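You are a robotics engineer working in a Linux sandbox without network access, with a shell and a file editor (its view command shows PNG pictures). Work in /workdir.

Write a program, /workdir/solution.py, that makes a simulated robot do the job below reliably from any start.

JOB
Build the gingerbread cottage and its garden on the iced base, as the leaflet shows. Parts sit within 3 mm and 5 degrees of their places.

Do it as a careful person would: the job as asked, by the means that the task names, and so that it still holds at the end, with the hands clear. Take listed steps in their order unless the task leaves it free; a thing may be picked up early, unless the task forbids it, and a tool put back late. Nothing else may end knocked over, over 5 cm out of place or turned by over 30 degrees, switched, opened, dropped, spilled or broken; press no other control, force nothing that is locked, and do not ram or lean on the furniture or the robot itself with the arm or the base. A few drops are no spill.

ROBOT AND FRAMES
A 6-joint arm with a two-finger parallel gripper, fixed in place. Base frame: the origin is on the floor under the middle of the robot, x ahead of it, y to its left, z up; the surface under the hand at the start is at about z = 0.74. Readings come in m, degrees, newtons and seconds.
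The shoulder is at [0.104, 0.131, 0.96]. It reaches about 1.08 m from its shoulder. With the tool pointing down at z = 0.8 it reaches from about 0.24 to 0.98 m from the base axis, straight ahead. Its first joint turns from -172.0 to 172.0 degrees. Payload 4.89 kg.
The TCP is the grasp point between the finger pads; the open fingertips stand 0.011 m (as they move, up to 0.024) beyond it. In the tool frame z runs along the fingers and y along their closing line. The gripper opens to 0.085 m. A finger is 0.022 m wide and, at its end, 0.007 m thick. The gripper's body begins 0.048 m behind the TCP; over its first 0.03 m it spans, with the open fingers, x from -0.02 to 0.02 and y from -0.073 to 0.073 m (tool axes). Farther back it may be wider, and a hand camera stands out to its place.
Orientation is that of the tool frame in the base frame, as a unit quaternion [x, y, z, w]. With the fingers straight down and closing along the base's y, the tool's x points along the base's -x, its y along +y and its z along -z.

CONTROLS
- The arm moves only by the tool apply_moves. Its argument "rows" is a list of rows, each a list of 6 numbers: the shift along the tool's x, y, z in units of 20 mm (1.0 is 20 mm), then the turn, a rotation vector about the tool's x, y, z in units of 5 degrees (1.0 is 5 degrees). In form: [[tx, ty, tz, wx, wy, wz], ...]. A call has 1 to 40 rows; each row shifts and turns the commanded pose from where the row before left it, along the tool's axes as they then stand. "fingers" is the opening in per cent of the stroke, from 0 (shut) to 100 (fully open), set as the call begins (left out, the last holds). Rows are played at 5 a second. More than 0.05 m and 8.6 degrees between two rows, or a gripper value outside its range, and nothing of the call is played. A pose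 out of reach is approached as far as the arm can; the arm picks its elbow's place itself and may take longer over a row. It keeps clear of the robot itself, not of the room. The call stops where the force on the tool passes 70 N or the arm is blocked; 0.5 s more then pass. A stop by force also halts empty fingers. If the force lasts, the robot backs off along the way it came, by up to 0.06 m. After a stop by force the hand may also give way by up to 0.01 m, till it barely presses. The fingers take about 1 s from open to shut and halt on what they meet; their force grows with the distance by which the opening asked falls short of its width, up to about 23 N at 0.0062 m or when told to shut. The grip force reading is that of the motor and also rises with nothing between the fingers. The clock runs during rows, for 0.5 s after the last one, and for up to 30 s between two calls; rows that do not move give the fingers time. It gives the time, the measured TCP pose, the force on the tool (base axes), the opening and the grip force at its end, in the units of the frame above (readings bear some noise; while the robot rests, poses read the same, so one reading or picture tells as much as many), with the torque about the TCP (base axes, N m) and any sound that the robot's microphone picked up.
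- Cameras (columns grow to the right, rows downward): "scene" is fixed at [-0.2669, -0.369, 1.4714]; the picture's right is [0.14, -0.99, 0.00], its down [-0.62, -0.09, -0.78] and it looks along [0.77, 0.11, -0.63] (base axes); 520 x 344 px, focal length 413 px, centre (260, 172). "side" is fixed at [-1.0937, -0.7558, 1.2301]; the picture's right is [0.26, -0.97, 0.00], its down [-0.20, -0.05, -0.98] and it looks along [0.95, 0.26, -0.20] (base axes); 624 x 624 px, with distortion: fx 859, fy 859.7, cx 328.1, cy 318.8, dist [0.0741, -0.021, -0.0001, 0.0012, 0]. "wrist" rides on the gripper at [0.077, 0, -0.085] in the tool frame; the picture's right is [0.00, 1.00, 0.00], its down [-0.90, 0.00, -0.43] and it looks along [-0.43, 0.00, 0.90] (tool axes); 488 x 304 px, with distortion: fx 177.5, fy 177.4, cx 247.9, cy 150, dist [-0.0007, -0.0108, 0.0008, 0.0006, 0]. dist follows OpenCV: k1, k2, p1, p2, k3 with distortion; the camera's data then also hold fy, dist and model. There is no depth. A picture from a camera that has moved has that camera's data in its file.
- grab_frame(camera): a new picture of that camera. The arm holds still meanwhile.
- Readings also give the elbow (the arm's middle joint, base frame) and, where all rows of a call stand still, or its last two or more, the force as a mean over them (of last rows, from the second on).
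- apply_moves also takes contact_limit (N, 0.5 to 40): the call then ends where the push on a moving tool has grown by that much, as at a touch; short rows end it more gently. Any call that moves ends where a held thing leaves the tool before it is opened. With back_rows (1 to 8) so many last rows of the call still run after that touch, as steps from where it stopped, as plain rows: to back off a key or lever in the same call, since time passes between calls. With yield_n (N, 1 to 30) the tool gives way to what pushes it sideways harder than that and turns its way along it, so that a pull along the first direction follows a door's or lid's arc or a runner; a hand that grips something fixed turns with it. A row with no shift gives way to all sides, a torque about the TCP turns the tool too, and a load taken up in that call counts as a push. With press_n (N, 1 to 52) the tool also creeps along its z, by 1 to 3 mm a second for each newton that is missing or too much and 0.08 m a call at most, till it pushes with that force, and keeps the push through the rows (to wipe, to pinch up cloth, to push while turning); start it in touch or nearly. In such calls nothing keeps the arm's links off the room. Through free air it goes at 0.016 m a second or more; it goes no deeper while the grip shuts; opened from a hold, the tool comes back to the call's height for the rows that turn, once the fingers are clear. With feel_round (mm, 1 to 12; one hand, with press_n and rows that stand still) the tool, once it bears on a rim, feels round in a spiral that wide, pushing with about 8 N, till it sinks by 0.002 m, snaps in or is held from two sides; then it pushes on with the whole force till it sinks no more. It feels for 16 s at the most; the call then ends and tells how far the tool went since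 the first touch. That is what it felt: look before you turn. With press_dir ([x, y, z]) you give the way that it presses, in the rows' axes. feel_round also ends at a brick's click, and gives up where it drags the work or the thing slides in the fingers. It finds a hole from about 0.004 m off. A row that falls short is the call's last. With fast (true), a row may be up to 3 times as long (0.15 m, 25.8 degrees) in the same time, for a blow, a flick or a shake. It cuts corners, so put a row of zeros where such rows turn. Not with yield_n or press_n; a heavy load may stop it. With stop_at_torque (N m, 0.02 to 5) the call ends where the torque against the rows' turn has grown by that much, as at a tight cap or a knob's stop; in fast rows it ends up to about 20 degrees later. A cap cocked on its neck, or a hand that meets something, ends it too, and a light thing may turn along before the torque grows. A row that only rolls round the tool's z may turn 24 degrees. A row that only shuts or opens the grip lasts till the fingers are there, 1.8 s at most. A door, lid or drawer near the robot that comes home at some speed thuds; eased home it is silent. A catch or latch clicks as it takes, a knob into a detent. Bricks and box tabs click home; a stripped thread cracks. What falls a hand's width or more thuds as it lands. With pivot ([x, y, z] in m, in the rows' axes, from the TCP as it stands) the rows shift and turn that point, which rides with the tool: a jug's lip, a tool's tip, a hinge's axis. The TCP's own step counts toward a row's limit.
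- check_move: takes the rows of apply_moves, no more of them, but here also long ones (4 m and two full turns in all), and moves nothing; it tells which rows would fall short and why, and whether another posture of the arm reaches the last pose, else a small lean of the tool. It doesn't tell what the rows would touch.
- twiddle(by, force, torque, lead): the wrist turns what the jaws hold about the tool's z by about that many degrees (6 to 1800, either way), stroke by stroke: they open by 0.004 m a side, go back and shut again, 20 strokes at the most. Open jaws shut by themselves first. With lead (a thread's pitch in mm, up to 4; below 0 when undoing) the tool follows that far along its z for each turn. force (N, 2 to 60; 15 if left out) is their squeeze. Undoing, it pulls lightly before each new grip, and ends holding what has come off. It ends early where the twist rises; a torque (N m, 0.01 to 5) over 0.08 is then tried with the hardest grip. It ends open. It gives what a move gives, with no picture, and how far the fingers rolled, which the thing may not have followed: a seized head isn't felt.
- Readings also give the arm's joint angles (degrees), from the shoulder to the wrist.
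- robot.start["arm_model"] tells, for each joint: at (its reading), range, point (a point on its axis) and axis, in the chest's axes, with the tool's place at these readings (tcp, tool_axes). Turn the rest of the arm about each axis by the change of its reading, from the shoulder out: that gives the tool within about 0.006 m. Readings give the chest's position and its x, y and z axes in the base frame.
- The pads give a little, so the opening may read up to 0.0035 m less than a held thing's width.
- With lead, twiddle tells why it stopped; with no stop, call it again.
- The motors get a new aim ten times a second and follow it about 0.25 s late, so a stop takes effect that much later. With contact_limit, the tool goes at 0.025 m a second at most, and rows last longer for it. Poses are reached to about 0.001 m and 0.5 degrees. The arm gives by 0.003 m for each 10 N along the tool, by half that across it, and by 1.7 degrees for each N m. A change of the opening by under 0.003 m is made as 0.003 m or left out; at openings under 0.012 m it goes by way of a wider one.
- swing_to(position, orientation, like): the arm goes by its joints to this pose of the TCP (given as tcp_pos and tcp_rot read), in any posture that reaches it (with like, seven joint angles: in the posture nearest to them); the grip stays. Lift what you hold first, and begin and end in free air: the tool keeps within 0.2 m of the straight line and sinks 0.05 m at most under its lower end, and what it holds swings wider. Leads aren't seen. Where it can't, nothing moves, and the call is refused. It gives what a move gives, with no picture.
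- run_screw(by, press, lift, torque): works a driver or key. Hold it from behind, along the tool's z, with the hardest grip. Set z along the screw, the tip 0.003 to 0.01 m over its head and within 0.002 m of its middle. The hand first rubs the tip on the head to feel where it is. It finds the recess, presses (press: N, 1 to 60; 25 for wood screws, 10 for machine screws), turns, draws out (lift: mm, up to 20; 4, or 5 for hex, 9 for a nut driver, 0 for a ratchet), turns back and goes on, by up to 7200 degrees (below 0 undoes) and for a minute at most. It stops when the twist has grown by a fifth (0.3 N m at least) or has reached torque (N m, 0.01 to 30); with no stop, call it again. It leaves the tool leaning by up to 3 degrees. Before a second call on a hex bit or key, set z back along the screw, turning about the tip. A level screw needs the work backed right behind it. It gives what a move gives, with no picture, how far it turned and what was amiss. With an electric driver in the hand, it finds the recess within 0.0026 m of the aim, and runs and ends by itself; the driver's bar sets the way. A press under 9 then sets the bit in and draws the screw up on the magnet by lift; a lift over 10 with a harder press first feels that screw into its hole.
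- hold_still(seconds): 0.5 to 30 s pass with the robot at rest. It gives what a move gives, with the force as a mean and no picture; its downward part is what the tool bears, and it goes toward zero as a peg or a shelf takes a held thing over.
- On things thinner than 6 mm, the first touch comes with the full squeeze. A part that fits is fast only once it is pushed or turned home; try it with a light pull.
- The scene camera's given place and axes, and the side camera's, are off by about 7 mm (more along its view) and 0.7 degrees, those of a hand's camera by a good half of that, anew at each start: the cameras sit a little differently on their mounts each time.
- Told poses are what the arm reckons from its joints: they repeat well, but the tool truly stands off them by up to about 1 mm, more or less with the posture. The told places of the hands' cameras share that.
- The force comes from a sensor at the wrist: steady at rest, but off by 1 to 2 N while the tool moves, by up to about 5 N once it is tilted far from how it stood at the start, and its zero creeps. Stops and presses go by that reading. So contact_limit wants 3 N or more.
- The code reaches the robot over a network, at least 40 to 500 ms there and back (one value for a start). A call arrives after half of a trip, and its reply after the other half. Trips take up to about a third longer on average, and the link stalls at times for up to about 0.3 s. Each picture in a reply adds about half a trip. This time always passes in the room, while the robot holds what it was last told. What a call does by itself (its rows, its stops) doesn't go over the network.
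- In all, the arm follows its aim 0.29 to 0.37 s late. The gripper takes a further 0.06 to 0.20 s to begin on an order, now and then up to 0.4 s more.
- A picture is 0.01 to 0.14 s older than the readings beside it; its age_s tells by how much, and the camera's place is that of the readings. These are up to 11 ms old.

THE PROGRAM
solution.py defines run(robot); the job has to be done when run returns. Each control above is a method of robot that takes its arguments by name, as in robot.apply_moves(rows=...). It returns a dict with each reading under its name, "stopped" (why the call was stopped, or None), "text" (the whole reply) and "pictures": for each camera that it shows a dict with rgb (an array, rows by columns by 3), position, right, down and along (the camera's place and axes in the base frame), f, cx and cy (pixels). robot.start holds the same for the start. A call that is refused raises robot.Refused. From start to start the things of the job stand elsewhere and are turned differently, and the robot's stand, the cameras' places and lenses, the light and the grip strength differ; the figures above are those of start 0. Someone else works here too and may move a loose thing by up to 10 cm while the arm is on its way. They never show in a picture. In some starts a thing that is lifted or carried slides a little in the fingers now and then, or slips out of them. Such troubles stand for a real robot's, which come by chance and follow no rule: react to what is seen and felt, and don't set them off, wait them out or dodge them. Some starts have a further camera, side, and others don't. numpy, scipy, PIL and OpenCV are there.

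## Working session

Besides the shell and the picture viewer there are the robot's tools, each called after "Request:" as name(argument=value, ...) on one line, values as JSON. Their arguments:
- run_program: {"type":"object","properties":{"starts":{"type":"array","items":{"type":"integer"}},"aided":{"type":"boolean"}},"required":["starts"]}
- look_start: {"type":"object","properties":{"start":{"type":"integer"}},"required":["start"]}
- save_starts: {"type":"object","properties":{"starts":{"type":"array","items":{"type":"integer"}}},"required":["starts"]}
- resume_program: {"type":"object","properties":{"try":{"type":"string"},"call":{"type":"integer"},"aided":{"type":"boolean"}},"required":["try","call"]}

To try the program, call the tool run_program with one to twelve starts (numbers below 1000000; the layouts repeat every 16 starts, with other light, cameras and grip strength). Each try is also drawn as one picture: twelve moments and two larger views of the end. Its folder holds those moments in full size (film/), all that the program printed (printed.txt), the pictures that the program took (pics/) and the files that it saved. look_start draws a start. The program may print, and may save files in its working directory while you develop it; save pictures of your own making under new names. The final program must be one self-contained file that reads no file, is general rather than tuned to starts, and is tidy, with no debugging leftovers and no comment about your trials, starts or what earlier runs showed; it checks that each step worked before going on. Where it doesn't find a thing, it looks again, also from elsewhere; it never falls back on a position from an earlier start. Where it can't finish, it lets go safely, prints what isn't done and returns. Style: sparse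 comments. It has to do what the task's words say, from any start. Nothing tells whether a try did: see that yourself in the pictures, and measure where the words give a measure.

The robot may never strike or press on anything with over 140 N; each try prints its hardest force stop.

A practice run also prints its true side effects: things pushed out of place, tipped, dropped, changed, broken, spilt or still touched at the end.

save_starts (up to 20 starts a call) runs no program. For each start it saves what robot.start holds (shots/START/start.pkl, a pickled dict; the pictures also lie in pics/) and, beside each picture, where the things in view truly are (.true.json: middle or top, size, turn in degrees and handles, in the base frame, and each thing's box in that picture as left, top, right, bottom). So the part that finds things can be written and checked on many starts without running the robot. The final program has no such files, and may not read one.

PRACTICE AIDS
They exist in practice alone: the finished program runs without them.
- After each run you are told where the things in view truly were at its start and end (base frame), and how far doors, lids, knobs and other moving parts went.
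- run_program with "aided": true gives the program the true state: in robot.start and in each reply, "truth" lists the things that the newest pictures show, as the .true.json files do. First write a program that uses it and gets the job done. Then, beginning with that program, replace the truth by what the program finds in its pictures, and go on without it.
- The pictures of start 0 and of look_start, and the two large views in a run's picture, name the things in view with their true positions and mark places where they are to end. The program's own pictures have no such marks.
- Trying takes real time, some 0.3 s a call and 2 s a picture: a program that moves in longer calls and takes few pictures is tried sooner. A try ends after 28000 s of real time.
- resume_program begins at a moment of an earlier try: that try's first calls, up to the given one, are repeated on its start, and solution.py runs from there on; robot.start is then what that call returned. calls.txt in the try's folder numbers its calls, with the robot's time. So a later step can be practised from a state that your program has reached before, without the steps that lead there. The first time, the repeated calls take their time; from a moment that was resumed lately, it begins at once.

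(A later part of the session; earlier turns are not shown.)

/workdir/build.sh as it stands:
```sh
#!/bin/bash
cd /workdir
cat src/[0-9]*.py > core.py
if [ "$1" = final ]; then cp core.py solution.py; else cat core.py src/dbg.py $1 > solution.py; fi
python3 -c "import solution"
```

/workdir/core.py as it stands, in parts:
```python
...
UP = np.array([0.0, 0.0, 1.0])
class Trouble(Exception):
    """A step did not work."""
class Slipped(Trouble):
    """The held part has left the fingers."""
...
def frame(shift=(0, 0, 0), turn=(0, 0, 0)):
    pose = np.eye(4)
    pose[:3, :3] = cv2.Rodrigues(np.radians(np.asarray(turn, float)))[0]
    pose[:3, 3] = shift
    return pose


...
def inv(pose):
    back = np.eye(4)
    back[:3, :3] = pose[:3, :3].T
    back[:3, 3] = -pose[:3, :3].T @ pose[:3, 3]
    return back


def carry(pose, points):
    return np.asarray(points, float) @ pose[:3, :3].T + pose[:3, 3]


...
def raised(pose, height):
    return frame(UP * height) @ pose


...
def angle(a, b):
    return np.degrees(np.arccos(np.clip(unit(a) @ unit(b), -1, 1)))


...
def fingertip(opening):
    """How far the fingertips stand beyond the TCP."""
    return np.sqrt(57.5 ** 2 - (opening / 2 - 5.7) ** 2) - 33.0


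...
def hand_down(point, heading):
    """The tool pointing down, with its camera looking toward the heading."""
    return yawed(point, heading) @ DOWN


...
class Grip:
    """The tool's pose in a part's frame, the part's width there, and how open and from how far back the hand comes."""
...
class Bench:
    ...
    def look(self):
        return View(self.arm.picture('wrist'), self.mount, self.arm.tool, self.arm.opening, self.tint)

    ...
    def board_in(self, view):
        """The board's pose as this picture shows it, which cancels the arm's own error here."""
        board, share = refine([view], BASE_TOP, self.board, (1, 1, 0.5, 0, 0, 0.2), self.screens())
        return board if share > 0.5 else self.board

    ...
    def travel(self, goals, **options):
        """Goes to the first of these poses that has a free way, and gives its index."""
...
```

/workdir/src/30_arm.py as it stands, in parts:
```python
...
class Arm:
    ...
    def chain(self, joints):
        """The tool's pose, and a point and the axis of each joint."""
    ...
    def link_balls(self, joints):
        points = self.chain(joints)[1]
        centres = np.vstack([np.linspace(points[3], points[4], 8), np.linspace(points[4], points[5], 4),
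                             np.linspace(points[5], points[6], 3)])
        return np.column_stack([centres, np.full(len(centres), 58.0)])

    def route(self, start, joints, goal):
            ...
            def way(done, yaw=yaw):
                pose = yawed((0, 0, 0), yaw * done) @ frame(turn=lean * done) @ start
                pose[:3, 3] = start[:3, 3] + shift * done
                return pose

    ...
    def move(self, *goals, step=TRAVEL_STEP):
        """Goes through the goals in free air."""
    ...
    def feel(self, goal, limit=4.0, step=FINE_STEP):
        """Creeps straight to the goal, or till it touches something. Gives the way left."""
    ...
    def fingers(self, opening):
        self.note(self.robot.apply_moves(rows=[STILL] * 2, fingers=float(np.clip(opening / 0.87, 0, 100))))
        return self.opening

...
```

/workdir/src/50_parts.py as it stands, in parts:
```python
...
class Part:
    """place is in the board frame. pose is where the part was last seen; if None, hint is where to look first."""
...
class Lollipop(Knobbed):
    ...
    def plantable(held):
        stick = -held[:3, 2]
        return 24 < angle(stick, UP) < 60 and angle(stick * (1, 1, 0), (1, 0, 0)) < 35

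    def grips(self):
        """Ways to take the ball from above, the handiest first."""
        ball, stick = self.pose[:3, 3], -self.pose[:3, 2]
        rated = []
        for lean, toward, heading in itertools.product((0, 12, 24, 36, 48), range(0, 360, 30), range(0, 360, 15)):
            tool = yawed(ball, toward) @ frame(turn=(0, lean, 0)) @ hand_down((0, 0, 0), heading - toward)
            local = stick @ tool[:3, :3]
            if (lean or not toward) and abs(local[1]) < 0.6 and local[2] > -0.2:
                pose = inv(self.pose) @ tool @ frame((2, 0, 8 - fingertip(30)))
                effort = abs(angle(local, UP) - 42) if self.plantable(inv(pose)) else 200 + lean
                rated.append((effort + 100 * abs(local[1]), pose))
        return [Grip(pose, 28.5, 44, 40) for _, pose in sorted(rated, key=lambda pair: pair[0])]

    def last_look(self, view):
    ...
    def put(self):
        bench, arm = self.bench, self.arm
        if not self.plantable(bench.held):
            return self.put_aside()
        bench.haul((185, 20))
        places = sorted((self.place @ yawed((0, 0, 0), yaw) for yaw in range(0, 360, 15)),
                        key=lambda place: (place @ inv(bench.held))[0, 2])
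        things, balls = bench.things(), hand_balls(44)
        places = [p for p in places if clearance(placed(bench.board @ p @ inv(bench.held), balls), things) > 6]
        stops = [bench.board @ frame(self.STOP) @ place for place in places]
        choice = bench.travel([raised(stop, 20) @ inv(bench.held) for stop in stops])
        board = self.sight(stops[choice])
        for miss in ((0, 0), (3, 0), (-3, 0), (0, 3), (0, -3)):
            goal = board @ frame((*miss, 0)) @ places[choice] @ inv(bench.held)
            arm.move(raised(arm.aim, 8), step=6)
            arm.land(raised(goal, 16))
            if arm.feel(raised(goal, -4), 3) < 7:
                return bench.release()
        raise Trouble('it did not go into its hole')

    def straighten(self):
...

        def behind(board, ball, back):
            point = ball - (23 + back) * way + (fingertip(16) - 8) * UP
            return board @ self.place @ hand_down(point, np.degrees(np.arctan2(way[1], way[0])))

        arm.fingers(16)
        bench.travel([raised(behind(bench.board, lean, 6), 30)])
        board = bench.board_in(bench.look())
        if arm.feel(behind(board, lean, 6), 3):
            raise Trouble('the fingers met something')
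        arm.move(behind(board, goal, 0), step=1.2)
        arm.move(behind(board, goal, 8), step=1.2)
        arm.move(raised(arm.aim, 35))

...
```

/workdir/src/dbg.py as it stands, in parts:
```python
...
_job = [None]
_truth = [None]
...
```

View /workdir/tmp/a.png

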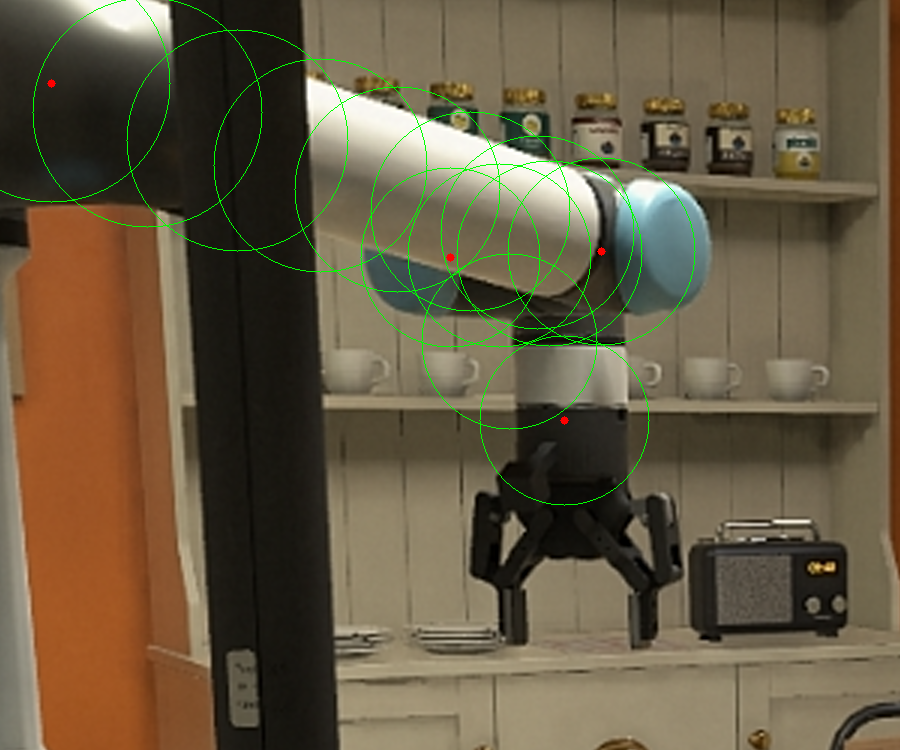

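```bash
cd /workdir; python3 - <<'EOF'
def sub(path, old, new, count=1):
    s=open(path).read()
    assert old in s, (path, old)
    open(path,'w').write(s.replace(old,new,count))
sub('src/30_arm.py', """        points = self.chain(joints)[1]
        centres = np.vstack([np.linspace(points[3], points[4], 8), np.linspace(points[4], points[5], 4),
                             np.linspace(points[5], points[6], 3)])
        return np.column_stack([centres, np.full(len(centres), 58.0)])
""", """        tool, points, _ = self.chain(joints)
        links = [(points[3], points[4], 8, 84), (1.3 * points[4] - 0.3 * points[5], points[5], 5, 66),
                 (points[5], carry(tool, (0, 0, -242)), 3, 66)]
        return np.vstack([np.column_stack([np.linspace(a, b, count), np.full(count, radius)]) for a, b, count, radius in links])
""")
p='src/50_parts.py'
sub(p,"""                pose = inv(self.pose) @ tool @ frame((2, 0, 8 - fingertip(30)))
                effort = abs(angle(local, UP) - 42) if self.plantable(inv(pose)) else 200 + lean
                rated.append((effort + 100 * abs(local[1]), pose))
        return [Grip(pose, 28.5, 44, 40) for _, pose in sorted(rated, key=lambda pair: pair[0])]
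""","""                pose = inv(self.pose) @ tool @ frame((2, 0, -fingertip(30)))
                effort = abs(angle(local, UP) - 42) if self.plantable(inv(pose)) else 200 + lean
                rated.append((effort + 100 * abs(local[1]), pose))
        rated.sort(key=lambda pair: pair[0])
        return [Grip(pose @ frame(depth * UP), 28.5, opening, 40)
                for depth, opening in ((8, 44), (4.5, 37), (2, 37)) for _, pose in rated]
""")
sub(p,"""        if not self.plantable(bench.held):
""","""        if not self.plantable(bench.held) or bench.grip.opening < 44:
""")
sub(p,"""        def behind(board, ball, back):
            point = ball - (23 + back) * way + (fingertip(16) - 8) * UP
            return board @ self.place @ hand_down(point, np.degrees(np.arctan2(way[1], way[0])))

        arm.fingers(16)
        bench.travel([raised(behind(bench.board, lean, 6), 30)])
        board = bench.board_in(bench.look())
        if arm.feel(behind(board, lean, 6), 3):
            raise Trouble('the fingers met something')
        arm.move(behind(board, goal, 0), step=1.2)
        arm.move(behind(board, goal, 8), step=1.2)
""","""        def behind(board, ball, back, turn):
            point = ball - (23 + back) * way + (fingertip(16) - 8) * UP
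            return board @ self.place @ hand_down(point, np.degrees(np.arctan2(way[1], way[0])) + turn)

        arm.fingers(16)
        turn = 180 * bench.travel([raised(behind(bench.board, lean, 6, turn), 30) for turn in (0, 180)])
        board = bench.board_in(bench.look())
        if arm.feel(behind(board, lean, 6, turn), 3):
            raise Trouble('the fingers met something')
        arm.move(behind(board, goal, 0, turn), step=1.2)
        arm.move(behind(board, goal, 8, turn), step=1.2)
""")
EOF
cat > tmp/drop.py <<'EOF'

_DROP = {'left': None, 'done': set()}
_rng = None
_KEYS = _DROP_KEYS if '_DROP_KEYS' in globals() else ('wall', 'gable', 'roof', 'stick', 'tree', 'lollipop')
_play = Arm.play
def _dplay(self, poses, **options):
    b = _job[0]
    if self.holding and b.load.name not in _DROP['done'] and any(k in b.load.name for k in _KEYS) and not options:
        if _DROP['left'] is None: _DROP['left'] = int(_rng.integers(6, 42))
        k = _DROP['left']
        if k < len(poses):
            _DROP['done'].add(b.load.name); _DROP['left'] = None
            if k and not _play(self, poses[:k]): return False
            self.holding = False
            _play(self, poses[k:k + 3], fingers=float((self.opening + 5) / 0.87))
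            print('DROPPED', b.load.name, 'at', np.round(carry(inv(b.board) @ self.tool @ b.held, b.load.middle)))
            self.fingers(b.grip.width - 3)
            raise Slipped('dev drop')
        _DROP['left'] -= len(poses)
    return _play(self, poses, **options)
Arm.play = _dplay
_hunt = Part.hunt
def _dh(self):
    _hunt(self)
    b = self.bench
    p = inv(b.board) @ self.pose
    print('FOUND', self.name, np.round(carry(p, self.middle), 1), 'tilt %.0f' % angle(p[:3, 2], UP), 'normal %.0f' % angle(p[:3, 1], UP))
    ts = [t for t in _truth[0] or [] if self.name.split()[-1] in t['name'] or (self.name.split()[-1] == 'tree' and self.name in t['name'])]
    if ts:
        t = min(ts, key=lambda t: np.linalg.norm(np.array(t['centre']) * 1000 - self.pose[:3, 3]))
        print('TRUE ', t['name'], np.round(carry(inv(b.board), np.array(t['centre']) * 1000), 1), 'tilt', t['tilt'])
Part.hunt = _dh
_run0 = _run
def _run(robot):
    global _rng
    _rng = np.random.default_rng(int(robot.start['pictures']['scene']['rgb'].sum()))
    _run0(robot)
EOF
./build.sh tmp/drop.py
```

```text
(no output)
```

Request:
run_program(starts=[7,1,3,8,9,10], aided=true)

```text
start 7: the program ran to its end; ended at 384 s after 203 calls; force stops 0; side effects: cottage wall is still touched; picture: runs/031_start7/film.png
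truly, at the start (base frame, m): gingerbread wall middle [0.633, 0.003, 0.783], turned -135.0 degrees; gingerbread wall middle [0.682, -0.046, 0.783], turned -135.0 degrees; door gable middle [0.732, -0.096, 0.809], turned -135.0 degrees; window gable middle [0.781, -0.145, 0.809], turned -135.0 degrees; gingerbread roof middle [0.258, -0.385, 0.763], turned -45.0 degrees; gingerbread roof middle [0.329, -0.456, 0.763], turned -45.0 degrees; striped candy stick middle [0.212, -0.502, 0.77], turned -135.0 degrees; notched tree biscuit middle [0.406, -0.513, 0.791], turned -135.0 degrees; pointed tree biscuit middle [0.336, -0.583, 0.802], turned -135.0 degrees; orange lollipop middle [0.739, -0.249, 0.756], turned -112.0 degrees; iced cottage base middle [0.491, -0.279, 0.759], turned -135.0 degrees; grey biscuit board middle [0.491, -0.279, 0.755], turned -135.0 degrees; cottage leaflet middle [0.865, -0.396, 0.873], turned -147.0 degrees
truly, at the end (base frame, m): gingerbread wall middle [0.111, -0.578, 0.794], turned 75.0 degrees; gingerbread wall middle [0.487, -0.291, 0.791], turned 135.0 degrees; door gable middle [0.732, -0.096, 0.809], turned -135.0 degrees; window gable middle [0.781, -0.145, 0.809], turned -135.0 degrees; gingerbread roof middle [0.258, -0.385, 0.763], turned -45.0 degrees; gingerbread roof middle [0.329, -0.456, 0.763], turned -45.0 degrees; striped candy stick middle [0.212, -0.502, 0.77], turned -135.0 degrees; notched tree biscuit middle [0.406, -0.513, 0.791], turned -135.0 degrees; pointed tree biscuit middle [0.336, -0.583, 0.802], turned -135.0 degrees; orange lollipop middle [0.739, -0.249, 0.756], turned -112.0 degrees
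                                                                                                                                                                                                                                                                                                                                                                                                                                                                                                                                                                                                                                                                                                                                                                                                                                                                                                                                                                                                                                                                                                                                                                                                                                                                                                                                                                                                                                                                                                                                                                                                                                                                                                                                                                                                                                                                                                                                                                                                                                                                                                                                                                                                                                                                                                                                                                                                                             
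END t=384 cpu 33 views 55 not done: ['left wall', 'window gable', 'door gable', 'left roof', 'right roof', 'candy stick', 'notched tree', 'pointed tree', 'lollipop']

start 1: the program ran to its end; ended at 1228 s after 618 calls; force stops 0; side effects: none; picture: runs/031_start1/film.png
truly, at the start (base frame, m): gingerbread wall middle [0.597, -0.173, 0.783], turned -135.0 degrees; gingerbread wall middle [0.647, -0.223, 0.783], turned -135.0 degrees; door gable middle [0.696, -0.272, 0.809], turned -135.0 degrees; window gable middle [0.746, -0.322, 0.809], turned -135.0 degrees; gingerbread roof middle [0.188, -0.533, 0.763], turned -26.0 degrees; gingerbread roof middle [0.312, -0.649, 0.763], turned 127.0 degrees; striped candy stick middle [0.177, -0.679, 0.77], turned -135.0 degrees; notched tree biscuit middle [0.371, -0.69, 0.791], turned -135.0 degrees; pointed tree biscuit middle [0.3, -0.76, 0.802], turned -135.0 degrees; orange lollipop middle [0.6, -0.504, 0.76], turned -40.0 degrees; iced cottage base middle [0.456, -0.456, 0.759], turned -135.0 degrees; grey biscuit board middle [0.456, -0.456, 0.755], turned -135.0 degrees
truly, at the end (base frame, m): gingerbread wall middle [0.51, -0.409, 0.791], turned 135.0 degrees; gingerbread wall middle [0.451, -0.469, 0.791], turned 135.0 degrees; door gable middle [0.452, -0.41, 0.827], turned -135.0 degrees; window gable middle [0.509, -0.468, 0.827], turned -135.0 degrees; gingerbread roof middle [0.507, -0.412, 0.867], turned 45.0 degrees; gingerbread roof middle [0.454, -0.465, 0.867], turned 45.0 degrees; striped candy stick middle [0.4, -0.518, 0.774], turned -134.0 degrees; notched tree biscuit middle [0.371, -0.69, 0.791], turned -135.0 degrees; pointed tree biscuit middle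 [0.3, -0.76, 0.802], turned -135.0 degrees; orange lollipop middle [0.6, -0.504, 0.76], turned -40.0 degrees; iced cottage base middle [0.456, -0.456, 0.759], turned -135.0 degrees; grey biscuit board middle [0.456, -0.456, 0.755], turned -135.0 degrees
                                                                                                                                                                                                                                                                                                                                                                                                                                                                                                                                                                                                                                                                                                                                                                                                                                                                                                                                                                                                                                                                                                                                                                                                                                                                                                                                                                                                                                                                                                                                                                                                                                                                                                                                                                                                                                                                                                                                                                                                                                                                                                                                                                                                                                 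                                                                                                                                                                                                                                                               
END t=1228 cpu 114 views 211 not done: ['candy stick', 'notched tree', 'pointed tree', 'lollipop']

start 3: the program ran to its end; ended at 1400 s after 675 calls; force stops 0; side effects: cottage tree broken; picture: runs/031_start3/film.png
truly, at the start (base frame, m): gingerbread wall middle [0.704, 0.004, 0.783], turned -135.0 degrees; gingerbread wall middle [0.753, -0.046, 0.783], turned -135.0 degrees; door gable middle [0.803, -0.095, 0.809], turned -135.0 degrees; window gable middle [0.852, -0.145, 0.809], turned -135.0 degrees; gingerbread roof middle [0.313, -0.363, 0.763], turned 57.0 degrees; gingerbread roof middle [0.4, -0.456, 0.763], turned -45.0 degrees; striped candy stick middle [0.283, -0.502, 0.77], turned -135.0 degrees; notched tree biscuit middle [0.477, -0.513, 0.791], turned -135.0 degrees; pointed tree biscuit middle [0.407, -0.583, 0.802], turned -135.0 degrees; orange lollipop middle [0.7, -0.189, 0.761], turned 168.0 degrees; iced cottage base middle [0.562, -0.279, 0.759], turned -135.0 degrees; grey biscuit board middle [0.562, -0.279, 0.755], turned -135.0 degrees
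truly, at the end (base frame, m): gingerbread wall middle [0.617, -0.232, 0.791], turned 135.0 degrees; gingerbread wall middle [0.558, -0.291, 0.791], turned -45.0 degrees; door gable middle [0.559, -0.233, 0.827], turned -135.0 degrees; window gable middle [0.617, -0.29, 0.827], turned -135.0 degrees; gingerbread roof middle [0.614, -0.234, 0.867], turned -135.0 degrees; gingerbread roof middle [0.561, -0.288, 0.867], turned -135.0 degrees; striped candy stick middle [0.588, -0.261, 0.892], turned -135.0 degrees; notched tree biscuit middle [-3.288, 17.218, -59.959], turned -135.0 degrees; pointed tree biscuit middle [0.407, -0.583, 0.802], turned -135.0 degrees; orange lollipop middle [0.7, -0.191, 0.76], turned 178.0 degrees; iced cottage base middle [0.562, -0.279, 0.759], turned -135.0 degrees; grey biscuit board middle [0.562, -0.279, 0.755], turned -135.0 degrees; cottage leaflet middle [0.937, -0.363, 0.873], turned -136.0 degrees
                                                                                                                                                                                                                                                                                                                                                                                                                                                                                                                                                                                                                                                                                                                                                                                                                                                                                                                                                                                                                                                                                                                                                                                                                                                                                                                                                                                                                                                                                                     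                                                                                                                                                                                                                                                                                                                                                                                                                                                                                                                                                                                                                                                                                                                                                                                                                                                                                                                                                                                                          
END t=1400 cpu 109 views 239 not done: ['notched tree', 'pointed tree', 'lollipop']

start 8: the program ran to its end; ended at 920 s after 397 calls; force stops 0; side effects: none; picture: runs/031_start8/film.png
truly, at the start (base frame, m): gingerbread wall middle [0.633, -0.138, 0.783], turned -135.0 degrees; gingerbread wall middle [0.682, -0.188, 0.783], turned -135.0 degrees; door gable middle [0.732, -0.237, 0.809], turned -135.0 degrees; window gable middle [0.781, -0.287, 0.809], turned -135.0 degrees; gingerbread roof middle [0.258, -0.527, 0.763], turned -45.0 degrees; gingerbread roof middle [0.329, -0.598, 0.763], turned -45.0 degrees; striped candy stick middle [0.212, -0.644, 0.77], turned -135.0 degrees; notched tree biscuit middle [0.406, -0.654, 0.791], turned -135.0 degrees; pointed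 tree biscuit middle [0.336, -0.725, 0.802], turned -135.0 degrees; orange lollipop middle [0.688, -0.359, 0.76], turned 62.0 degrees; iced cottage base middle [0.491, -0.421, 0.759], turned -135.0 degrees; grey biscuit board middle [0.491, -0.421, 0.755], turned -135.0 degrees
truly, at the end (base frame, m): gingerbread wall middle [0.54, -0.364, 0.796], turned 135.0 degrees; gingerbread wall middle [0.479, -0.422, 0.796], turned 134.0 degrees; door gable middle [0.098, -0.864, 0.743], turned -45.0 degrees; window gable middle [0.54, -0.424, 0.827], turned -136.0 degrees; gingerbread roof middle [0.258, -0.527, 0.763], turned -45.0 degrees; gingerbread roof middle [0.329, -0.598, 0.763], turned -45.0 degrees; striped candy stick middle [0.212, -0.643, 0.77], turned -135.0 degrees; notched tree biscuit middle [0.406, -0.654, 0.791], turned -135.0 degrees; pointed tree biscuit middle [0.336, -0.725, 0.802], turned -135.0 degrees; orange lollipop middle [0.67, -0.378, 0.76], turned -152.0 degrees
                                                                                                                                                                                                                                                                                                                                                                                                                                                                                                                                                                                                                                                                                                                                                                                                                                                                                                                                                                                                                                                                                                                                                                                                                                                                                                                                                                                                                                           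                                                                                                                                                                                                                                                                                                                                                                                                                                                                                                                                                                                                                                                                                                                                                                                                                                                                                                                                                                                                             
END t=920 cpu 162 views 122 not done: ['door gable', 'left roof', 'right roof', 'candy stick', 'notched tree', 'pointed tree', 'lollipop']

start 9: the program ran to its end; ended at 1218 s after 552 calls; force stops 0; side effects: none; picture: runs/031_start9/film.png
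truly, at the start (base frame, m): gingerbread wall middle [0.704, -0.067, 0.783], turned -135.0 degrees; gingerbread wall middle [0.753, -0.117, 0.783], turned -135.0 degrees; door gable middle [0.803, -0.166, 0.809], turned -135.0 degrees; window gable middle [0.852, -0.216, 0.809], turned -135.0 degrees; gingerbread roof middle [0.329, -0.456, 0.763], turned -45.0 degrees; gingerbread roof middle [0.4, -0.527, 0.763], turned -45.0 degrees; striped candy stick middle [0.283, -0.573, 0.77], turned -135.0 degrees; notched tree biscuit middle [0.477, -0.583, 0.791], turned -135.0 degrees; pointed tree biscuit middle [0.407, -0.654, 0.802], turned -135.0 degrees; orange lollipop middle [0.735, -0.242, 0.76], turned -150.0 degrees; iced cottage base middle [0.562, -0.35, 0.759], turned -135.0 degrees; grey biscuit board middle [0.562, -0.35, 0.755], turned -135.0 degrees
truly, at the end (base frame, m): gingerbread wall middle [0.617, -0.302, 0.791], turned -45.0 degrees; gingerbread wall middle [0.557, -0.361, 0.791], turned 135.0 degrees; door gable middle [0.808, -0.172, 0.809], turned -135.0 degrees; window gable middle [0.192, -0.676, 0.743], turned 147.0 degrees; gingerbread roof middle [0.329, -0.456, 0.763], turned -45.0 degrees; gingerbread roof middle [0.4, -0.527, 0.763], turned -45.0 degrees; striped candy stick middle [0.283, -0.573, 0.77], turned -135.0 degrees; notched tree biscuit middle [0.477, -0.583, 0.791], turned -135.0 degrees; pointed tree biscuit middle [0.407, -0.654, 0.802], turned -135.0 degrees; orange lollipop middle [0.738, -0.245, 0.76], turned -150.0 degrees
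                                                                                                                                                                                                                                                                                                                                                                                                                                                                                                                                                                                                                                                                                                                                                                                                                                                                                                                                                                                                                                                                                                                                                                                                                                                                                                                                                                                                                                                                                                                                                                                                                                                                                                                                                                                                                                                                                                                                                                                                                                                                                                                                                                                                                                                                                                                                                                                                                                        
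END t=1218 cpu 95 views 170 not done: ['window gable', 'door gable', 'left roof', 'right roof', 'candy stick', 'notched tree', 'pointed tree', 'lollipop']

start 10: the program ran to its end; ended at 1643 s after 737 calls; force stops 0; side effects: cottage lolly on the floor; picture: runs/031_start10/film.png
truly, at the start (base frame, m): gingerbread wall middle [0.739, -0.103, 0.783], turned -135.0 degrees; gingerbread wall middle [0.788, -0.152, 0.783], turned -135.0 degrees; door gable middle [0.838, -0.202, 0.809], turned -135.0 degrees; window gable middle [0.887, -0.251, 0.809], turned -135.0 degrees; gingerbread roof middle [0.364, -0.491, 0.763], turned -45.0 degrees; gingerbread roof middle [0.435, -0.562, 0.763], turned -45.0 degrees; striped candy stick middle [0.318, -0.608, 0.77], turned -135.0 degrees; notched tree biscuit middle [0.513, -0.619, 0.791], turned -135.0 degrees; pointed tree biscuit middle [0.442, -0.689, 0.802], turned -135.0 degrees; orange lollipop middle [0.746, -0.023, 0.754], turned -172.0 degrees; iced cottage base middle [0.598, -0.385, 0.759], turned -135.0 degrees; grey biscuit board middle [0.598, -0.385, 0.755], turned -135.0 degrees
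truly, at the end (base frame, m): gingerbread wall middle [0.652, -0.338, 0.791], turned 135.0 degrees; gingerbread wall middle [0.593, -0.397, 0.791], turned 135.0 degrees; door gable middle [0.594, -0.339, 0.827], turned -135.0 degrees; window gable middle [0.651, -0.395, 0.827], turned -135.0 degrees; gingerbread roof middle [0.65, -0.341, 0.867], turned 45.0 degrees; gingerbread roof middle [0.596, -0.393, 0.867], turned 45.0 degrees; striped candy stick middle [0.622, -0.366, 0.892], turned 45.0 degrees; notched tree biscuit middle [0.518, -0.416, 0.799], turned -135.0 degrees; pointed tree biscuit middle [0.518, -0.415, 0.81], turned 135.0 degrees; orange lollipop middle [0.804, -0.239, 0.01], turned 146.0 degrees; iced cottage base middle [0.598, -0.385, 0.759], turned -135.0 degrees; grey biscuit board middle [0.598, -0.385, 0.755], turned -135.0 degrees
                                                                                                                                                                                                                                                                                                                                                                                                                                                                                                                                                                                                                                                                                                                                                                                                                                                                                                                                                                                                                                                                                                                                                                                                                                                                                                                                                                                                                                                                                                                                                                                    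                                                                                                                                                                                                                                                                                                                                                                                                                                                                                                                                                                                                                                                                                                                                                                                                                                                                                                                                                            
END t=1642 cpu 84 views 259 not done: ['lollipop']
```

```bash
cd /workdir; cat > tmp/key.sh <<'EOF'
#!/bin/bash
# key.sh RUN : troubles only
for d in /workdir/runs/$1*; do echo "## $(basename $d)"; grep -E '^[a-zA-Z]|!!|grip Pinch|rest at|Error' $d/printed.txt | grep -v '^TRUE' | cut -c1-130 | uniq -c | sed 's/^ *1 //; s/^ *//' | head -${2:-14}; done
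EOF
bash tmp/key.sh 031_start7 40;  bash tmp/key.sh 031_start8 50; bash tmp/key.sh 031_start9 60
```

```text
## 031_start7
FOUND left roof [239.7 -90.7   0.9] tilt 1 normal 90
FOUND right roof [239.7   9.1   1. ] tilt 1 normal 90
FOUND lollipop [-196.3  154.3    8.1] tilt 70 normal 90
DROPPED right wall at [-251.  -17.   73.]
right wall: dev drop
FOUND right wall [-276.4  -21.    44.5] tilt 1 normal 89
DROPPED left wall at [-104.    5.   73.]
left wall: dev drop
FOUND left wall [-92.1  24.1  21.5] tilt 91 normal 1
grip Pinch w 13.8 [52.5, 25.5, 63.7] [100.8, 100.8, -41.8] tilt 46
left wall: the fingers met something
grip Pinch w 13.8 [52.5, 26.8, 61.8] [94.2, 94.2, -49.0] tilt 36
left wall: the fingers met something
grip Pinch w 13.8 [52.5, 23.5, 66.0] [107.3, 107.3, -33.8] tilt 56
left wall: the fingers met something
grip Pinch w 66 [11.0, 13.6, 33.0] [-0.0, 127.3, -127.3] tilt 1
rest at [495.0, 63.0, -6.5] [90.0, -0.0, 0.0]
grip Pinch w 13.8 [52.5, 25.5, 63.7] [100.8, 100.8, -41.8] tilt 44
!! t=346.5 ["out of reach, approached as far as the arm can: row 40 (row 40: the arm would meet the robot's body; short by 0.002
left wall: the arm was stopped: out of reach
!! t=347.4 ["out of reach, approached as far as the arm can: row 1 (row 1: the arm would meet the robot's body; short by 0.004 m
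!! t=348.4 ["out of reach, approached as far as the arm can: row 1 (row 1: the arm would meet the robot's body; short by 0.011 m
left wall: the arm was stopped: out of reach
!! t=349.4 ["out of reach, approached as far as the arm can: row 1 (row 1: the arm would meet the robot's body; short by 0.004 m
!! t=350.4 ["out of reach, approached as far as the arm can: row 1 (row 1: the arm would meet the robot's body; short by 0.011 m
left wall: the arm was stopped: out of reach
!! t=351.3 ["out of reach, approached as far as the arm can: row 1 (row 1: the arm would meet the robot's body; short by 0.004 m
!! t=352.3 ["out of reach, approached as far as the arm can: row 1 (row 1: the arm would meet the robot's body; short by 0.011 m
left wall: the arm was stopped: out of reach
!! t=353.3 ["out of reach, approached as far as the arm can: row 1 (row 1: the arm would meet the robot's body; short by 0.004 m
!! t=354.3 ["out of reach, approached as far as the arm can: row 1 (row 1: the arm would meet the robot's body; short by 0.011 m
left wall: the arm was stopped: out of reach
!! t=355.2 ["out of reach, approached as far as the arm can: row 1 (row 1: the arm would meet the robot's body; short by 0.004 m
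!! t=356.2 ["out of reach, approached as far as the arm can: row 1 (row 1: the arm would meet the robot's body; short by 0.011 m
left wall: the arm was stopped: out of reach
!! t=357.2 ["out of reach, approached as far as the arm can: row 1 (row 1: the arm would meet the robot's body; short by 0.004 m
!! t=358.2 ["out of reach, approached as far as the arm can: row 1 (row 1: the arm would meet the robot's body; short by 0.011 m
left wall: the arm was stopped: out of reach
!! t=359.1 ["out of reach, approached as far as the arm can: row 1 (row 1: the arm would meet the robot's body; short by 0.004 m
!! t=360.1 ["out of reach, approached as far as the arm can: row 1 (row 1: the arm would meet the robot's body; short by 0.011 m
## 031_start8
FOUND left roof [239.6 -92.4   0.6] tilt 1 normal 90
FOUND right roof [240.8   7.6   0.6] tilt 1 normal 90
FOUND lollipop [-182.5   96.2   11.2] tilt 80 normal 90
DROPPED right wall at [-15.   6.  73.]
right wall: dev drop
FOUND right wall [-19.4  21.1  21.3] tilt 90 normal 0
grip Pinch w 13.8 [52.5, 25.5, 63.7] [100.8, 100.8, -41.8] tilt 45
rest at [-180.0, -0.0, 0.0] [-0.0, -0.0, -120.0]
DROPPED left wall at [-72.   6.  66.]
left wall: dev drop
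FOUND left wall [-73.1   5.8  41.2] tilt 1 normal 91
DROPPED window gable at [-30.  82.  99.]
window gable: dev drop
FOUND window gable [-29.6  81.6  77.1] tilt 1 normal 91
DROPPED door gable at [-30. -36. 147.]
door gable: dev drop
FOUND door gable [-33.4 -95.9  21.5] tilt 90 normal 0
grip Pinch w 9.9 [-73.4, 23.4, 72.4] [99.6, 76.6, 8.7] tilt 55
!! t=451.7 ['stopped in row 8: the held thing left the tool; the commanded pose is now the measured one']
door gable: it slipped out of the fingers
FOUND door gable [ -36. -127.   11.] tilt 108 normal 18
grip Pinch w 9.9 [-71.8, 25.4, 70.8] [98.0, 69.3, -0.0] tilt 59
rest at [-180.0, -0.0, 0.0] [0.0, 0.0, 120.0]
FOUND door gable [-218.   -13.4   14.7] tilt 84 normal 8
grip Pinch w 9.9 [-73.4, 23.4, 72.4] [99.6, 76.6, 8.7] tilt 47
rest at [-180.0, -0.0, 0.0] [0.0, 0.0, 120.0]
FOUND door gable [-232.5  -27.8   19.7] tilt 90 normal 4
grip Pinch w 9.9 [73.4, 23.4, 72.4] [-93.9, -122.0, 78.8] tilt 52
rest at [-180.0, -0.0, 0.0] [-0.0, -0.0, -120.0]
FOUND door gable [-130.5  -28.5   20.7] tilt 79 normal 13
grip Pinch w 9.9 [-73.4, 23.4, 72.4] [99.6, 76.6, 8.7] tilt 52
door gable: the fingers met something
grip Pinch w 9.9 [-71.8, 25.4, 70.8] [98.0, 69.3, -0.0] tilt 42
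door gable: the fingers met something
grip Pinch w 13.8 [54.5, 24.9, 7.0] [69.3, -69.3, 69.3] tilt 13
rest at [495.0, 104.0, -6.5] [90.0, 0.0, -0.0]
grip Pinch w 9.9 [71.8, 25.4, 70.8] [90.0, 127.3, -90.0] tilt 45
rest at [525.0, 30.0, -10.0] [-0.0, -0.0, -90.0]
28 door gable: no viewpoint is free
Stopped: the door gable could not be put in its place. Not done: door gable, left roof, right roof, candy stick, notched tree, poi
The hand could not be taken away: a pose is out of reach.
END t=920 cpu 162 views 122 not done: ['door gable', 'left roof', 'right roof', 'candy stick', 'notched tree', 'pointed tree', 'lo
## 031_start9
FOUND left roof [240.2 -90.    0.4] tilt 1 normal 90
FOUND right roof [240.   10.    0.5] tilt 1 normal 90
FOUND lollipop [-198.8   45.    11.3] tilt 81 normal 90
DROPPED right wall at [-192.   -2.   93.]
right wall: dev drop
FOUND right wall [-226.7    8.2   24.4] tilt 45 normal 135
grip Pinch w 13.8 [52.5, -20.8, 68.4] [-113.4, 113.4, 25.1] tilt 20
rest at [-165.0, 120.0, 0.0] [0.0, 0.0, 30.0]
!! t=256.3 ['stopped in row 14: the held thing left the tool; the commanded pose is now the measured one']
left wall: it slipped out of the fingers
FOUND left wall [-176.8  -26.5   18.5] tilt 70 normal 20
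grip Pinch w 13.8 [-52.5, 23.5, 66.0] [107.3, 107.3, -33.8] tilt 35
DROPPED left wall at [-172.    8.  116.]
left wall: dev drop
FOUND left wall [-299.4   36.9   81.3] tilt 129 normal 97
5 left wall: the fingers did not close on it
left wall: the fingers met something
FOUND left wall [-185.5  -15.6   21. ] tilt 73 normal 18
grip Pinch w 13.8 [-52.5, 23.5, 66.0] [107.3, 107.3, -33.8] tilt 39
rest at [-165.0, 120.0, 0.0] [-0.0, -0.0, -150.0]
DROPPED window gable at [-30.  82. 136.]
window gable: dev drop
FOUND window gable [-81.7 128.3  10.3] tilt 108 normal 18
grip Pinch w 13.8 [-54.5, 27.2, 3.0] [54.3, -54.3, 77.6] tilt 4
window gable: the fingers met something
grip Pinch w 9.9 [68.6, 24.7, 67.6] [41.8, 100.8, -100.8] tilt 18
rest at [495.0, 149.0, -6.5] [90.0, -0.0, 0.0]
grip Pinch w 9.9 [73.4, 23.4, 72.4] [-93.9, -122.0, 78.8] tilt 54
!! t=830.7 ['stopped in row 15: the held thing left the tool; the commanded pose is now the measured one']
window gable: it slipped out of the fingers
FOUND window gable [496.2  65.6  -6.2] tilt 90 normal 0
grip Pinch w 9.9 [-71.8, 25.4, 70.8] [98.0, 69.3, -0.0] tilt 45
!! t=958.9 ['stopped in row 5: the held thing left the tool; the commanded pose is now the measured one']
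window gable: it slipped out of the fingers
FOUND window gable [496.7  64.7  -6.2] tilt 89 normal 1
grip Pinch w 9.9 [71.8, 25.4, 70.8] [90.0, 127.3, -90.0] tilt 45
!! t=1110.9 ['stopped in row 18: the held thing left the tool; the commanded pose is now the measured one']
window gable: it slipped out of the fingers
FOUND window gable [485.  -18.5  -1.5] tilt 89 normal 5
grip Pinch w 9.9 [-73.4, 23.4, 72.4] [99.6, 76.6, 8.7] tilt 51
!! t=1178.1 ["out of reach, approached as far as the arm can: row 2 (row 2: the arm would meet the robot's body; short by 0.003 
window gable: the arm was stopped: out of reach
!! t=1179.3 ["out of reach, approached as far as the arm can: row 1 (row 1: the arm would meet the robot's body; short by 0.004 
!! t=1180.5 ["out of reach, approached as far as the arm can: row 1 (row 1: the arm would meet the robot's body; short by 0.013 
window gable: the arm was stopped: out of reach
!! t=1181.8 ["out of reach, approached as far as the arm can: row 1 (row 1: the arm would meet the robot's body; short by 0.004 
!! t=1183.0 ["out of reach, approached as far as the arm can: row 1 (row 1: the arm would meet the robot's body; short by 0.013 
window gable: the arm was stopped: out of reach
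!! t=1184.2 ["out of reach, approached as far as the arm can: row 1 (row 1: the arm would meet the robot's body; short by 0.004 
!! t=1185.5 ["out of reach, approached as far as the arm can: row 1 (row 1: the arm would meet the robot's body; short by 0.013 
window gable: the arm was stopped: out of reach
!! t=1186.7 ["out of reach, approached as far as the arm can: row 1 (row 1: the arm would meet the robot's body; short by 0.004 
!! t=1187.9 ["out of reach, approached as far as the arm can: row 1 (row 1: the arm would meet the robot's body; short by 0.013 
window gable: the arm was stopped: out of reach
!! t=1189.1 ["out of reach, approached as far as the arm can: row 1 (row 1: the arm would meet the robot's body; short by 0.004 
!! t=1190.3 ["out of reach, approached as far as the arm can: row 1 (row 1: the arm would meet the robot's body; short by 0.013 
window gable: the arm was stopped: out of reach
!! t=1191.5 ["out of reach, approached as far as the arm can: row 1 (row 1: the arm would meet the robot's body; short by 0.004 
!! t=1192.8 ["out of reach, approached as far as the arm can: row 1 (row 1: the arm would meet the robot's body; short by 0.013 
window gable: the arm was stopped: out of reach
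```

```bash
cd /workdir; for s in 1 3 10; do bash tmp/key.sh 031_start$s/ 0 >/dev/null 2>&1; echo "## $s"; grep -E '^[a-zA-Z]|!!|grip Pinch|rest at|Error' runs/031_start$s/printed.txt | grep -v '^TRUE\|dev drop' | tail -n +4 | cut -c1-110 | uniq -c | sed 's/^ *1 //; s/^ *//' | head -52; done
```

```text
## 1
DROPPED right wall at [-2.  6. 73.]
FOUND right wall [-1.7  4.6 51.5] tilt 0 normal 90
DROPPED left wall at [-72.   5.  57.]
FOUND left wall [-72.1   4.6  40.9] tilt 1 normal 90
DROPPED window gable at [-30.  45. 143.]
FOUND window gable [-27.9  43.8  76.9] tilt 2 normal 88
DROPPED door gable at [-125.  -74.   99.]
FOUND door gable [-176.2 -150.4    8.5] tilt 105 normal 19
grip Pinch w 9.9 [-71.8, 25.4, 70.8] [98.0, 69.3, -0.0] tilt 51
rest at [-180.0, 0.0, 0.0] [0.0, 0.0, 120.0]
FOUND door gable [-219.6  -11.6   21.1] tilt 74 normal 17
grip Pinch w 9.9 [75.0, 20.7, 74.0] [-96.8, -116.4, 67.8] tilt 53
rest at [-180.0, 0.0, 0.0] [-0.0, -0.0, -120.0]
FOUND door gable [-177.3  -14.7   59.3] tilt 0 normal 90
DROPPED left roof at [-174.  -41.   41.]
FOUND left roof [-165.7  -80.5   20.4] tilt 1 normal 91
DROPPED right roof at [178.  19.  63.]
FOUND right roof [214.7  27.    0.7] tilt 0 normal 90
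!! t=806.9 ['heard: thud']
DROPPED candy stick at [ 48.   5. 165.]
right roof: the fingers met something
FOUND candy stick [86.   4.7 14.7] tilt 1 normal 89
20 candy stick: the hand has no room to take it
Stopped: the candy stick could not be put in its place. Not done: candy stick, notched tree, pointed tree, lol
END t=1228 cpu 114 views 211 not done: ['candy stick', 'notched tree', 'pointed tree', 'lollipop']
## 3
DROPPED right wall at [-300.  -30.   93.]
FOUND right wall [-300.4  -28.7   33.5] tilt 1 normal 91
DROPPED left wall at [-217.  -35.   93.]
FOUND left wall [-246.9  -58.    33.2] tilt 1 normal 91
DROPPED window gable at [-178.   85.   99.]
FOUND window gable [-217.7   93.4   58.9] tilt 1 normal 89
!! t=389.9 ['stopped in row 8: the held thing left the tool; the commanded pose is now the measured one']
door gable: it slipped out of the fingers
FOUND door gable [-268.7  -43.8   15.2] tilt 90 normal 0
grip Pinch w 9.9 [-73.4, 23.4, 72.4] [99.6, 76.6, 8.7] tilt 55
rest at [-180.0, 90.0, 0.0] [-0.0, -0.0, -120.0]
FOUND door gable [-142.7   72.    22.7] tilt 79 normal 14
grip Pinch w 9.9 [73.4, 23.4, 72.4] [-93.9, -122.0, 78.8] tilt 55
rest at [-180.0, -45.0, 0.0] [0.0, 0.0, 120.0]
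!! t=645.5 ['heard: thud']
DROPPED left roof at [ 235. -117.  117.]
FOUND left roof [ 233.9 -115.2    0.9] tilt 0 normal 90
!! t=687.4 ['stopped in row 6: the held thing left the tool; the commanded pose is now the measured one']
left roof: it slipped out of the fingers
FOUND left roof [ 233.6 -114.1    0.8] tilt 0 normal 90
DROPPED candy stick at [261. -23.  50.]
FOUND candy stick [294.6 -30.1   6.2] tilt 0 normal 90
DROPPED notched tree at [ 78. -35.  73.]
!! t=920.3 ['heard: crash']
3 notched tree: it was not found
Stopped: the notched tree could not be put in its place. Not done: notched tree, pointed tree, lollipop
END t=1400 cpu 109 views 239 not done: ['notched tree', 'pointed tree', 'lollipop']
## 10
DROPPED right wall at [12.  5. 57.]
FOUND right wall [11.3  4.7 41.1] tilt 1 normal 91
DROPPED left wall at [-247.  -61.   73.]
FOUND left wall [-274.8  -82.5   33.8] tilt 1 normal 89
DROPPED window gable at [-30.  82. 111.]
FOUND window gable [-30.   81.1  76.9] tilt 1 normal 89
DROPPED door gable at [-30. -74. 123.]
FOUND door gable [-29.5 -56.5  73.7] tilt 20 normal 110
DROPPED left roof at [-146. -120.   42.]
FOUND left roof [-104.7 -137.1    2. ] tilt 8 normal 89
right roof: the fingers met something
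DROPPED candy stick at [329. -35.  50.]
FOUND candy stick [355.1 -39.8  20.7] tilt 1 normal 89
DROPPED notched tree at [152.  -5.  81.]
FOUND notched tree [177.6  17.4  40.7] tilt 1 normal 90
DROPPED pointed tree at [100.  18. 156.]
FOUND pointed tree [102.1  18.2  70.9] tilt 0 normal 90
!! t=1108.9 ['heard: thud, thud']
DROPPED lollipop at [-323. -135.  217.]
!! t=1110.8 ['heard: thud, thud']
3 lollipop: it was not found
Stopped: the lollipop could not be put in its place. Not done: lollipop
END t=1642 cpu 84 views 259 not done: ['lollipop']
```

```bash
cd /workdir; awk '/grip Pinch w 9.9/{c++} c>=1 && c<=2' runs/031_start1/printed.txt | cut -c1-150 | grep -v "^  fit.*v\[.*,.*,.*\]" | head -48; awk '/grip Pinch w 13.8/{c++} c>=1 && c<=3' runs/031_start7/printed.txt | cut -c1-150 | grep "feel\|fit\|grip"| head -20
```

```text
  grip Pinch w 9.9 [-71.8, 25.4, 70.8] [98.0, 69.3, -0.0] tilt 51
  feel left 0.00 [-0.  -0.1  0.1]  [ 0.6 -0.2 -1.3] w 23.2 g 0.0
  grasped w 9.9 g 9.4 held [56.6, 1.2, 85.8] [-98.3, -68.9, -0.1]
  T v72 true-est [ -3.4   6.2 -12.5] tilt 92
== put door gable t=377 cpu 35 call 209
== stand_up door gable t=377 cpu 35 call 209
  rest at [-180.0, 0.0, 0.0] [0.0, 0.0, 120.0]
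  T v73 true-est [  7.2  -0.9 -13.6] tilt 13
  feel left 3.21 [-0.6  2.8 -1.6] stop [-1.1 -0.5 -0.9] w 9.3 g 7.7
== confirm door gable t=397 cpu 35 call 216
== hunt door gable t=408 cpu 36 call 220
FOUND door gable [-219.6  -11.6   21.1] tilt 74 normal 17
TRUE  door gable [-220.   -11.1   21.6] tilt 74
== fetch door gable t=484 cpu 51 call 261
  grip Pinch w 9.9 [75.0, 20.7, 74.0] [-96.8, -116.4, 67.8] tilt 53
  feel left 5.07 [ 4.4 -0.9 -2.5] stop [-1.4 -1.2 -0.2] w 23.5 g 0.1
  grasped w 9.3 g 20.1 held [24.5, -0.5, 104.5] [97.0, 116.1, -67.8]
  T v97 true-est [ 0.4  0.2 -2.6] tilt 72
== put door gable t=504 cpu 52 call 270
== stand_up door gable t=504 cpu 52 call 270
  rest at [-180.0, 0.0, 0.0] [-0.0, -0.0, -120.0]
  T v98 true-est [ 2.5 -5.5  0.6] tilt 3
  feel left 0.00 [0.4 0.3 0.1]  [-1.5 -0.3 -1. ] w 9.3 g 20.2
== confirm door gable t=518 cpu 52 call 276
== hunt door gable t=526 cpu 53 call 280
FOUND door gable [-177.3  -14.7   59.3] tilt 0 normal 90
TRUE  door gable [-177.5  -13.7   59.6] tilt 0
== fetch door gable t=548 cpu 57 call 295
  grip Grip w 7 [0.0, 0.0, 102.0] [-180.0, 0.0, 0.0] tilt 0
  feel left 0.00 [ 0.1  0.4 -0.6]  [ 0.2 -0.8  0.4] w 23.2 g 0.0
  grasped w 6.4 g 30.6 held [-0.3, -0.0, 102.5] [179.8, 0.1, 0.3]
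== put door gable t=566 cpu 58 call 302
  feel left 1.99 [-0.  0. -2.] stop [ 0.  -1.3  0.3] w 6.4 g 30.0
  touch-down: held [-0.3, -0.0, 103.0] [-180.0, 0.0, 0.0]
  T v109 true-est [ 1.3 -0.5  1.3] tilt 0
  feel left 0.00 [-0.4  0.1 -1.6]  [0.8 0.9 2.7] w 6.4 g 29.9
== confirm door gable t=593 cpu 58 call 312
== confirm left roof t=595 cpu 58 call 314
== confirm left roof t=595 cpu 58 call 314
== fetch left roof t=604 cpu 62 call 318
  grip Grip w 18 [0.0, 0.0, 32.0] [-180.0, 0.0, 0.0] tilt 1
  feel left 0.00 [-0.1 -0.1 -0.5]  [ 0.5 -0.7 -0.5] w 38.9 g 0.0
  grasped w 18.3 g 9.9 held [0.1, 0.1, 32.5] [-180.0, 0.1, -0.1]
== put left roof t=619 cpu 62 call 325
DROPPED left roof at [-174.  -41.   41.]
left roof: dev drop
  feel left 0.00 [ 1.4 -1.4  0.9]  [ 0.1 -1.4 -1.2] w 32.5 g 0.2
  feel left 0.00 [ 0.8 -0.6  1.5]  [ 0.1 -0.3 -1.1] w 32.5 g 0.1
  grip Pinch w 13.8 [52.5, 25.5, 63.7] [100.8, 100.8, -41.8] tilt 46
  fit#31 WALL v[36, 37, 38, 39] 0.75 by [-0.2, -0.2, 0.2] [0.0, 0.3, 0.3] at [-120.0, 6.7, 21.7] [51.5, 92.7, 91.6]
  feel left 8.01 [ 5.3  0.2 -6. ] stop [ 0.  -1.  -1.6] w 18.0 g 0.0
  feel left 0.00 [ 0.2  0.2 -0.5]  [ 0.  -1.3 -1.6] w 18.0 g 0.0
  feel left 0.00 [ 0.8 -0.1 -0.8]  [ 0.1 -1.4 -2.6] w 18.0 g 0.1
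  fit#32 WALL v[40] 0.79 by [-0.4, -0.5, -0.3] [-2.1, -0.2, -0.2] at [-120.5, 7.1, 21.2] [51.0, 92.0, 91.8]
  fit#33 WALL v[40, 41] 0.82 by [0.4, 0.6, -0.0] [0.9, -0.1, -0.5] at [-120.2, 7.0, 22.2] [51.2, 92.9, 91.1]
  grip Pinch w 13.8 [52.5, 26.8, 61.8] [94.2, 94.2, -49.0] tilt 36
  fit#34 WALL v[40, 41, 42] 0.81 by [-0.0, -0.9, 0.4] [-0.9, 0.0, 0.2] at [-119.9, 7.2, 21.4] [51.0, 92.1, 91.8]
  feel left 6.96 [ 3.8 -0.2 -5.8] stop [-0.3 -1.2 -1.3] w 18.0 g 0.2
  feel left 0.00 [-0.2 -0.6 -0.2]  [-0.1 -0.7 -1.4] w 18.0 g 0.1
  feel left 0.00 [-0.3 -0.3 -0.1]  [-0.1 -0.7 -2.1] w 18.0 g 0.1
  fit#35 WALL v[43] 0.80 by [-0.4, -0.3, -0.4] [-0.9, 0.2, -0.1] at [-120.6, 7.5, 21.1] [50.7, 92.1, 92.0]
  fit#36 WALL v[43, 44] 0.84 by [-0.5, 0.5, -0.3] [0.7, 0.2, -0.2] at [-120.4, 7.5, 21.9] [51.1, 92.9, 91.4]
  grip Pinch w 13.8 [52.5, 23.5, 66.0] [107.3, 107.3, -33.8] tilt 56
  fit#37 WALL v[43, 44, 45] 0.80 by [0.1, -1.3, 0.6] [-1.4, -0.1, 0.1] at [-120.0, 7.9, 20.6] [50.5, 91.6, 92.4]
  feel left 7.94 [ 6.4  0.1 -4.7] stop [-0.4 -1.2 -1.4] w 18.0 g 0.1
  feel left 0.00 [-0.1 -0.3 -0.2]  [ 0.1 -1.3 -2.1] w 18.0 g 0.1
  feel left 0.00 [ 0.1 -0.2  0.7]  [-0.3 -1.  -1.4] w 18.0 g 0.2
  fit#38 WALL v[46] 0.83 by [-0.5, -0.1, -0.6] [-1.0, 0.2, 0.0] at [-120.7, 8.0, 20.5] [50.2, 91.3, 92.7]
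```

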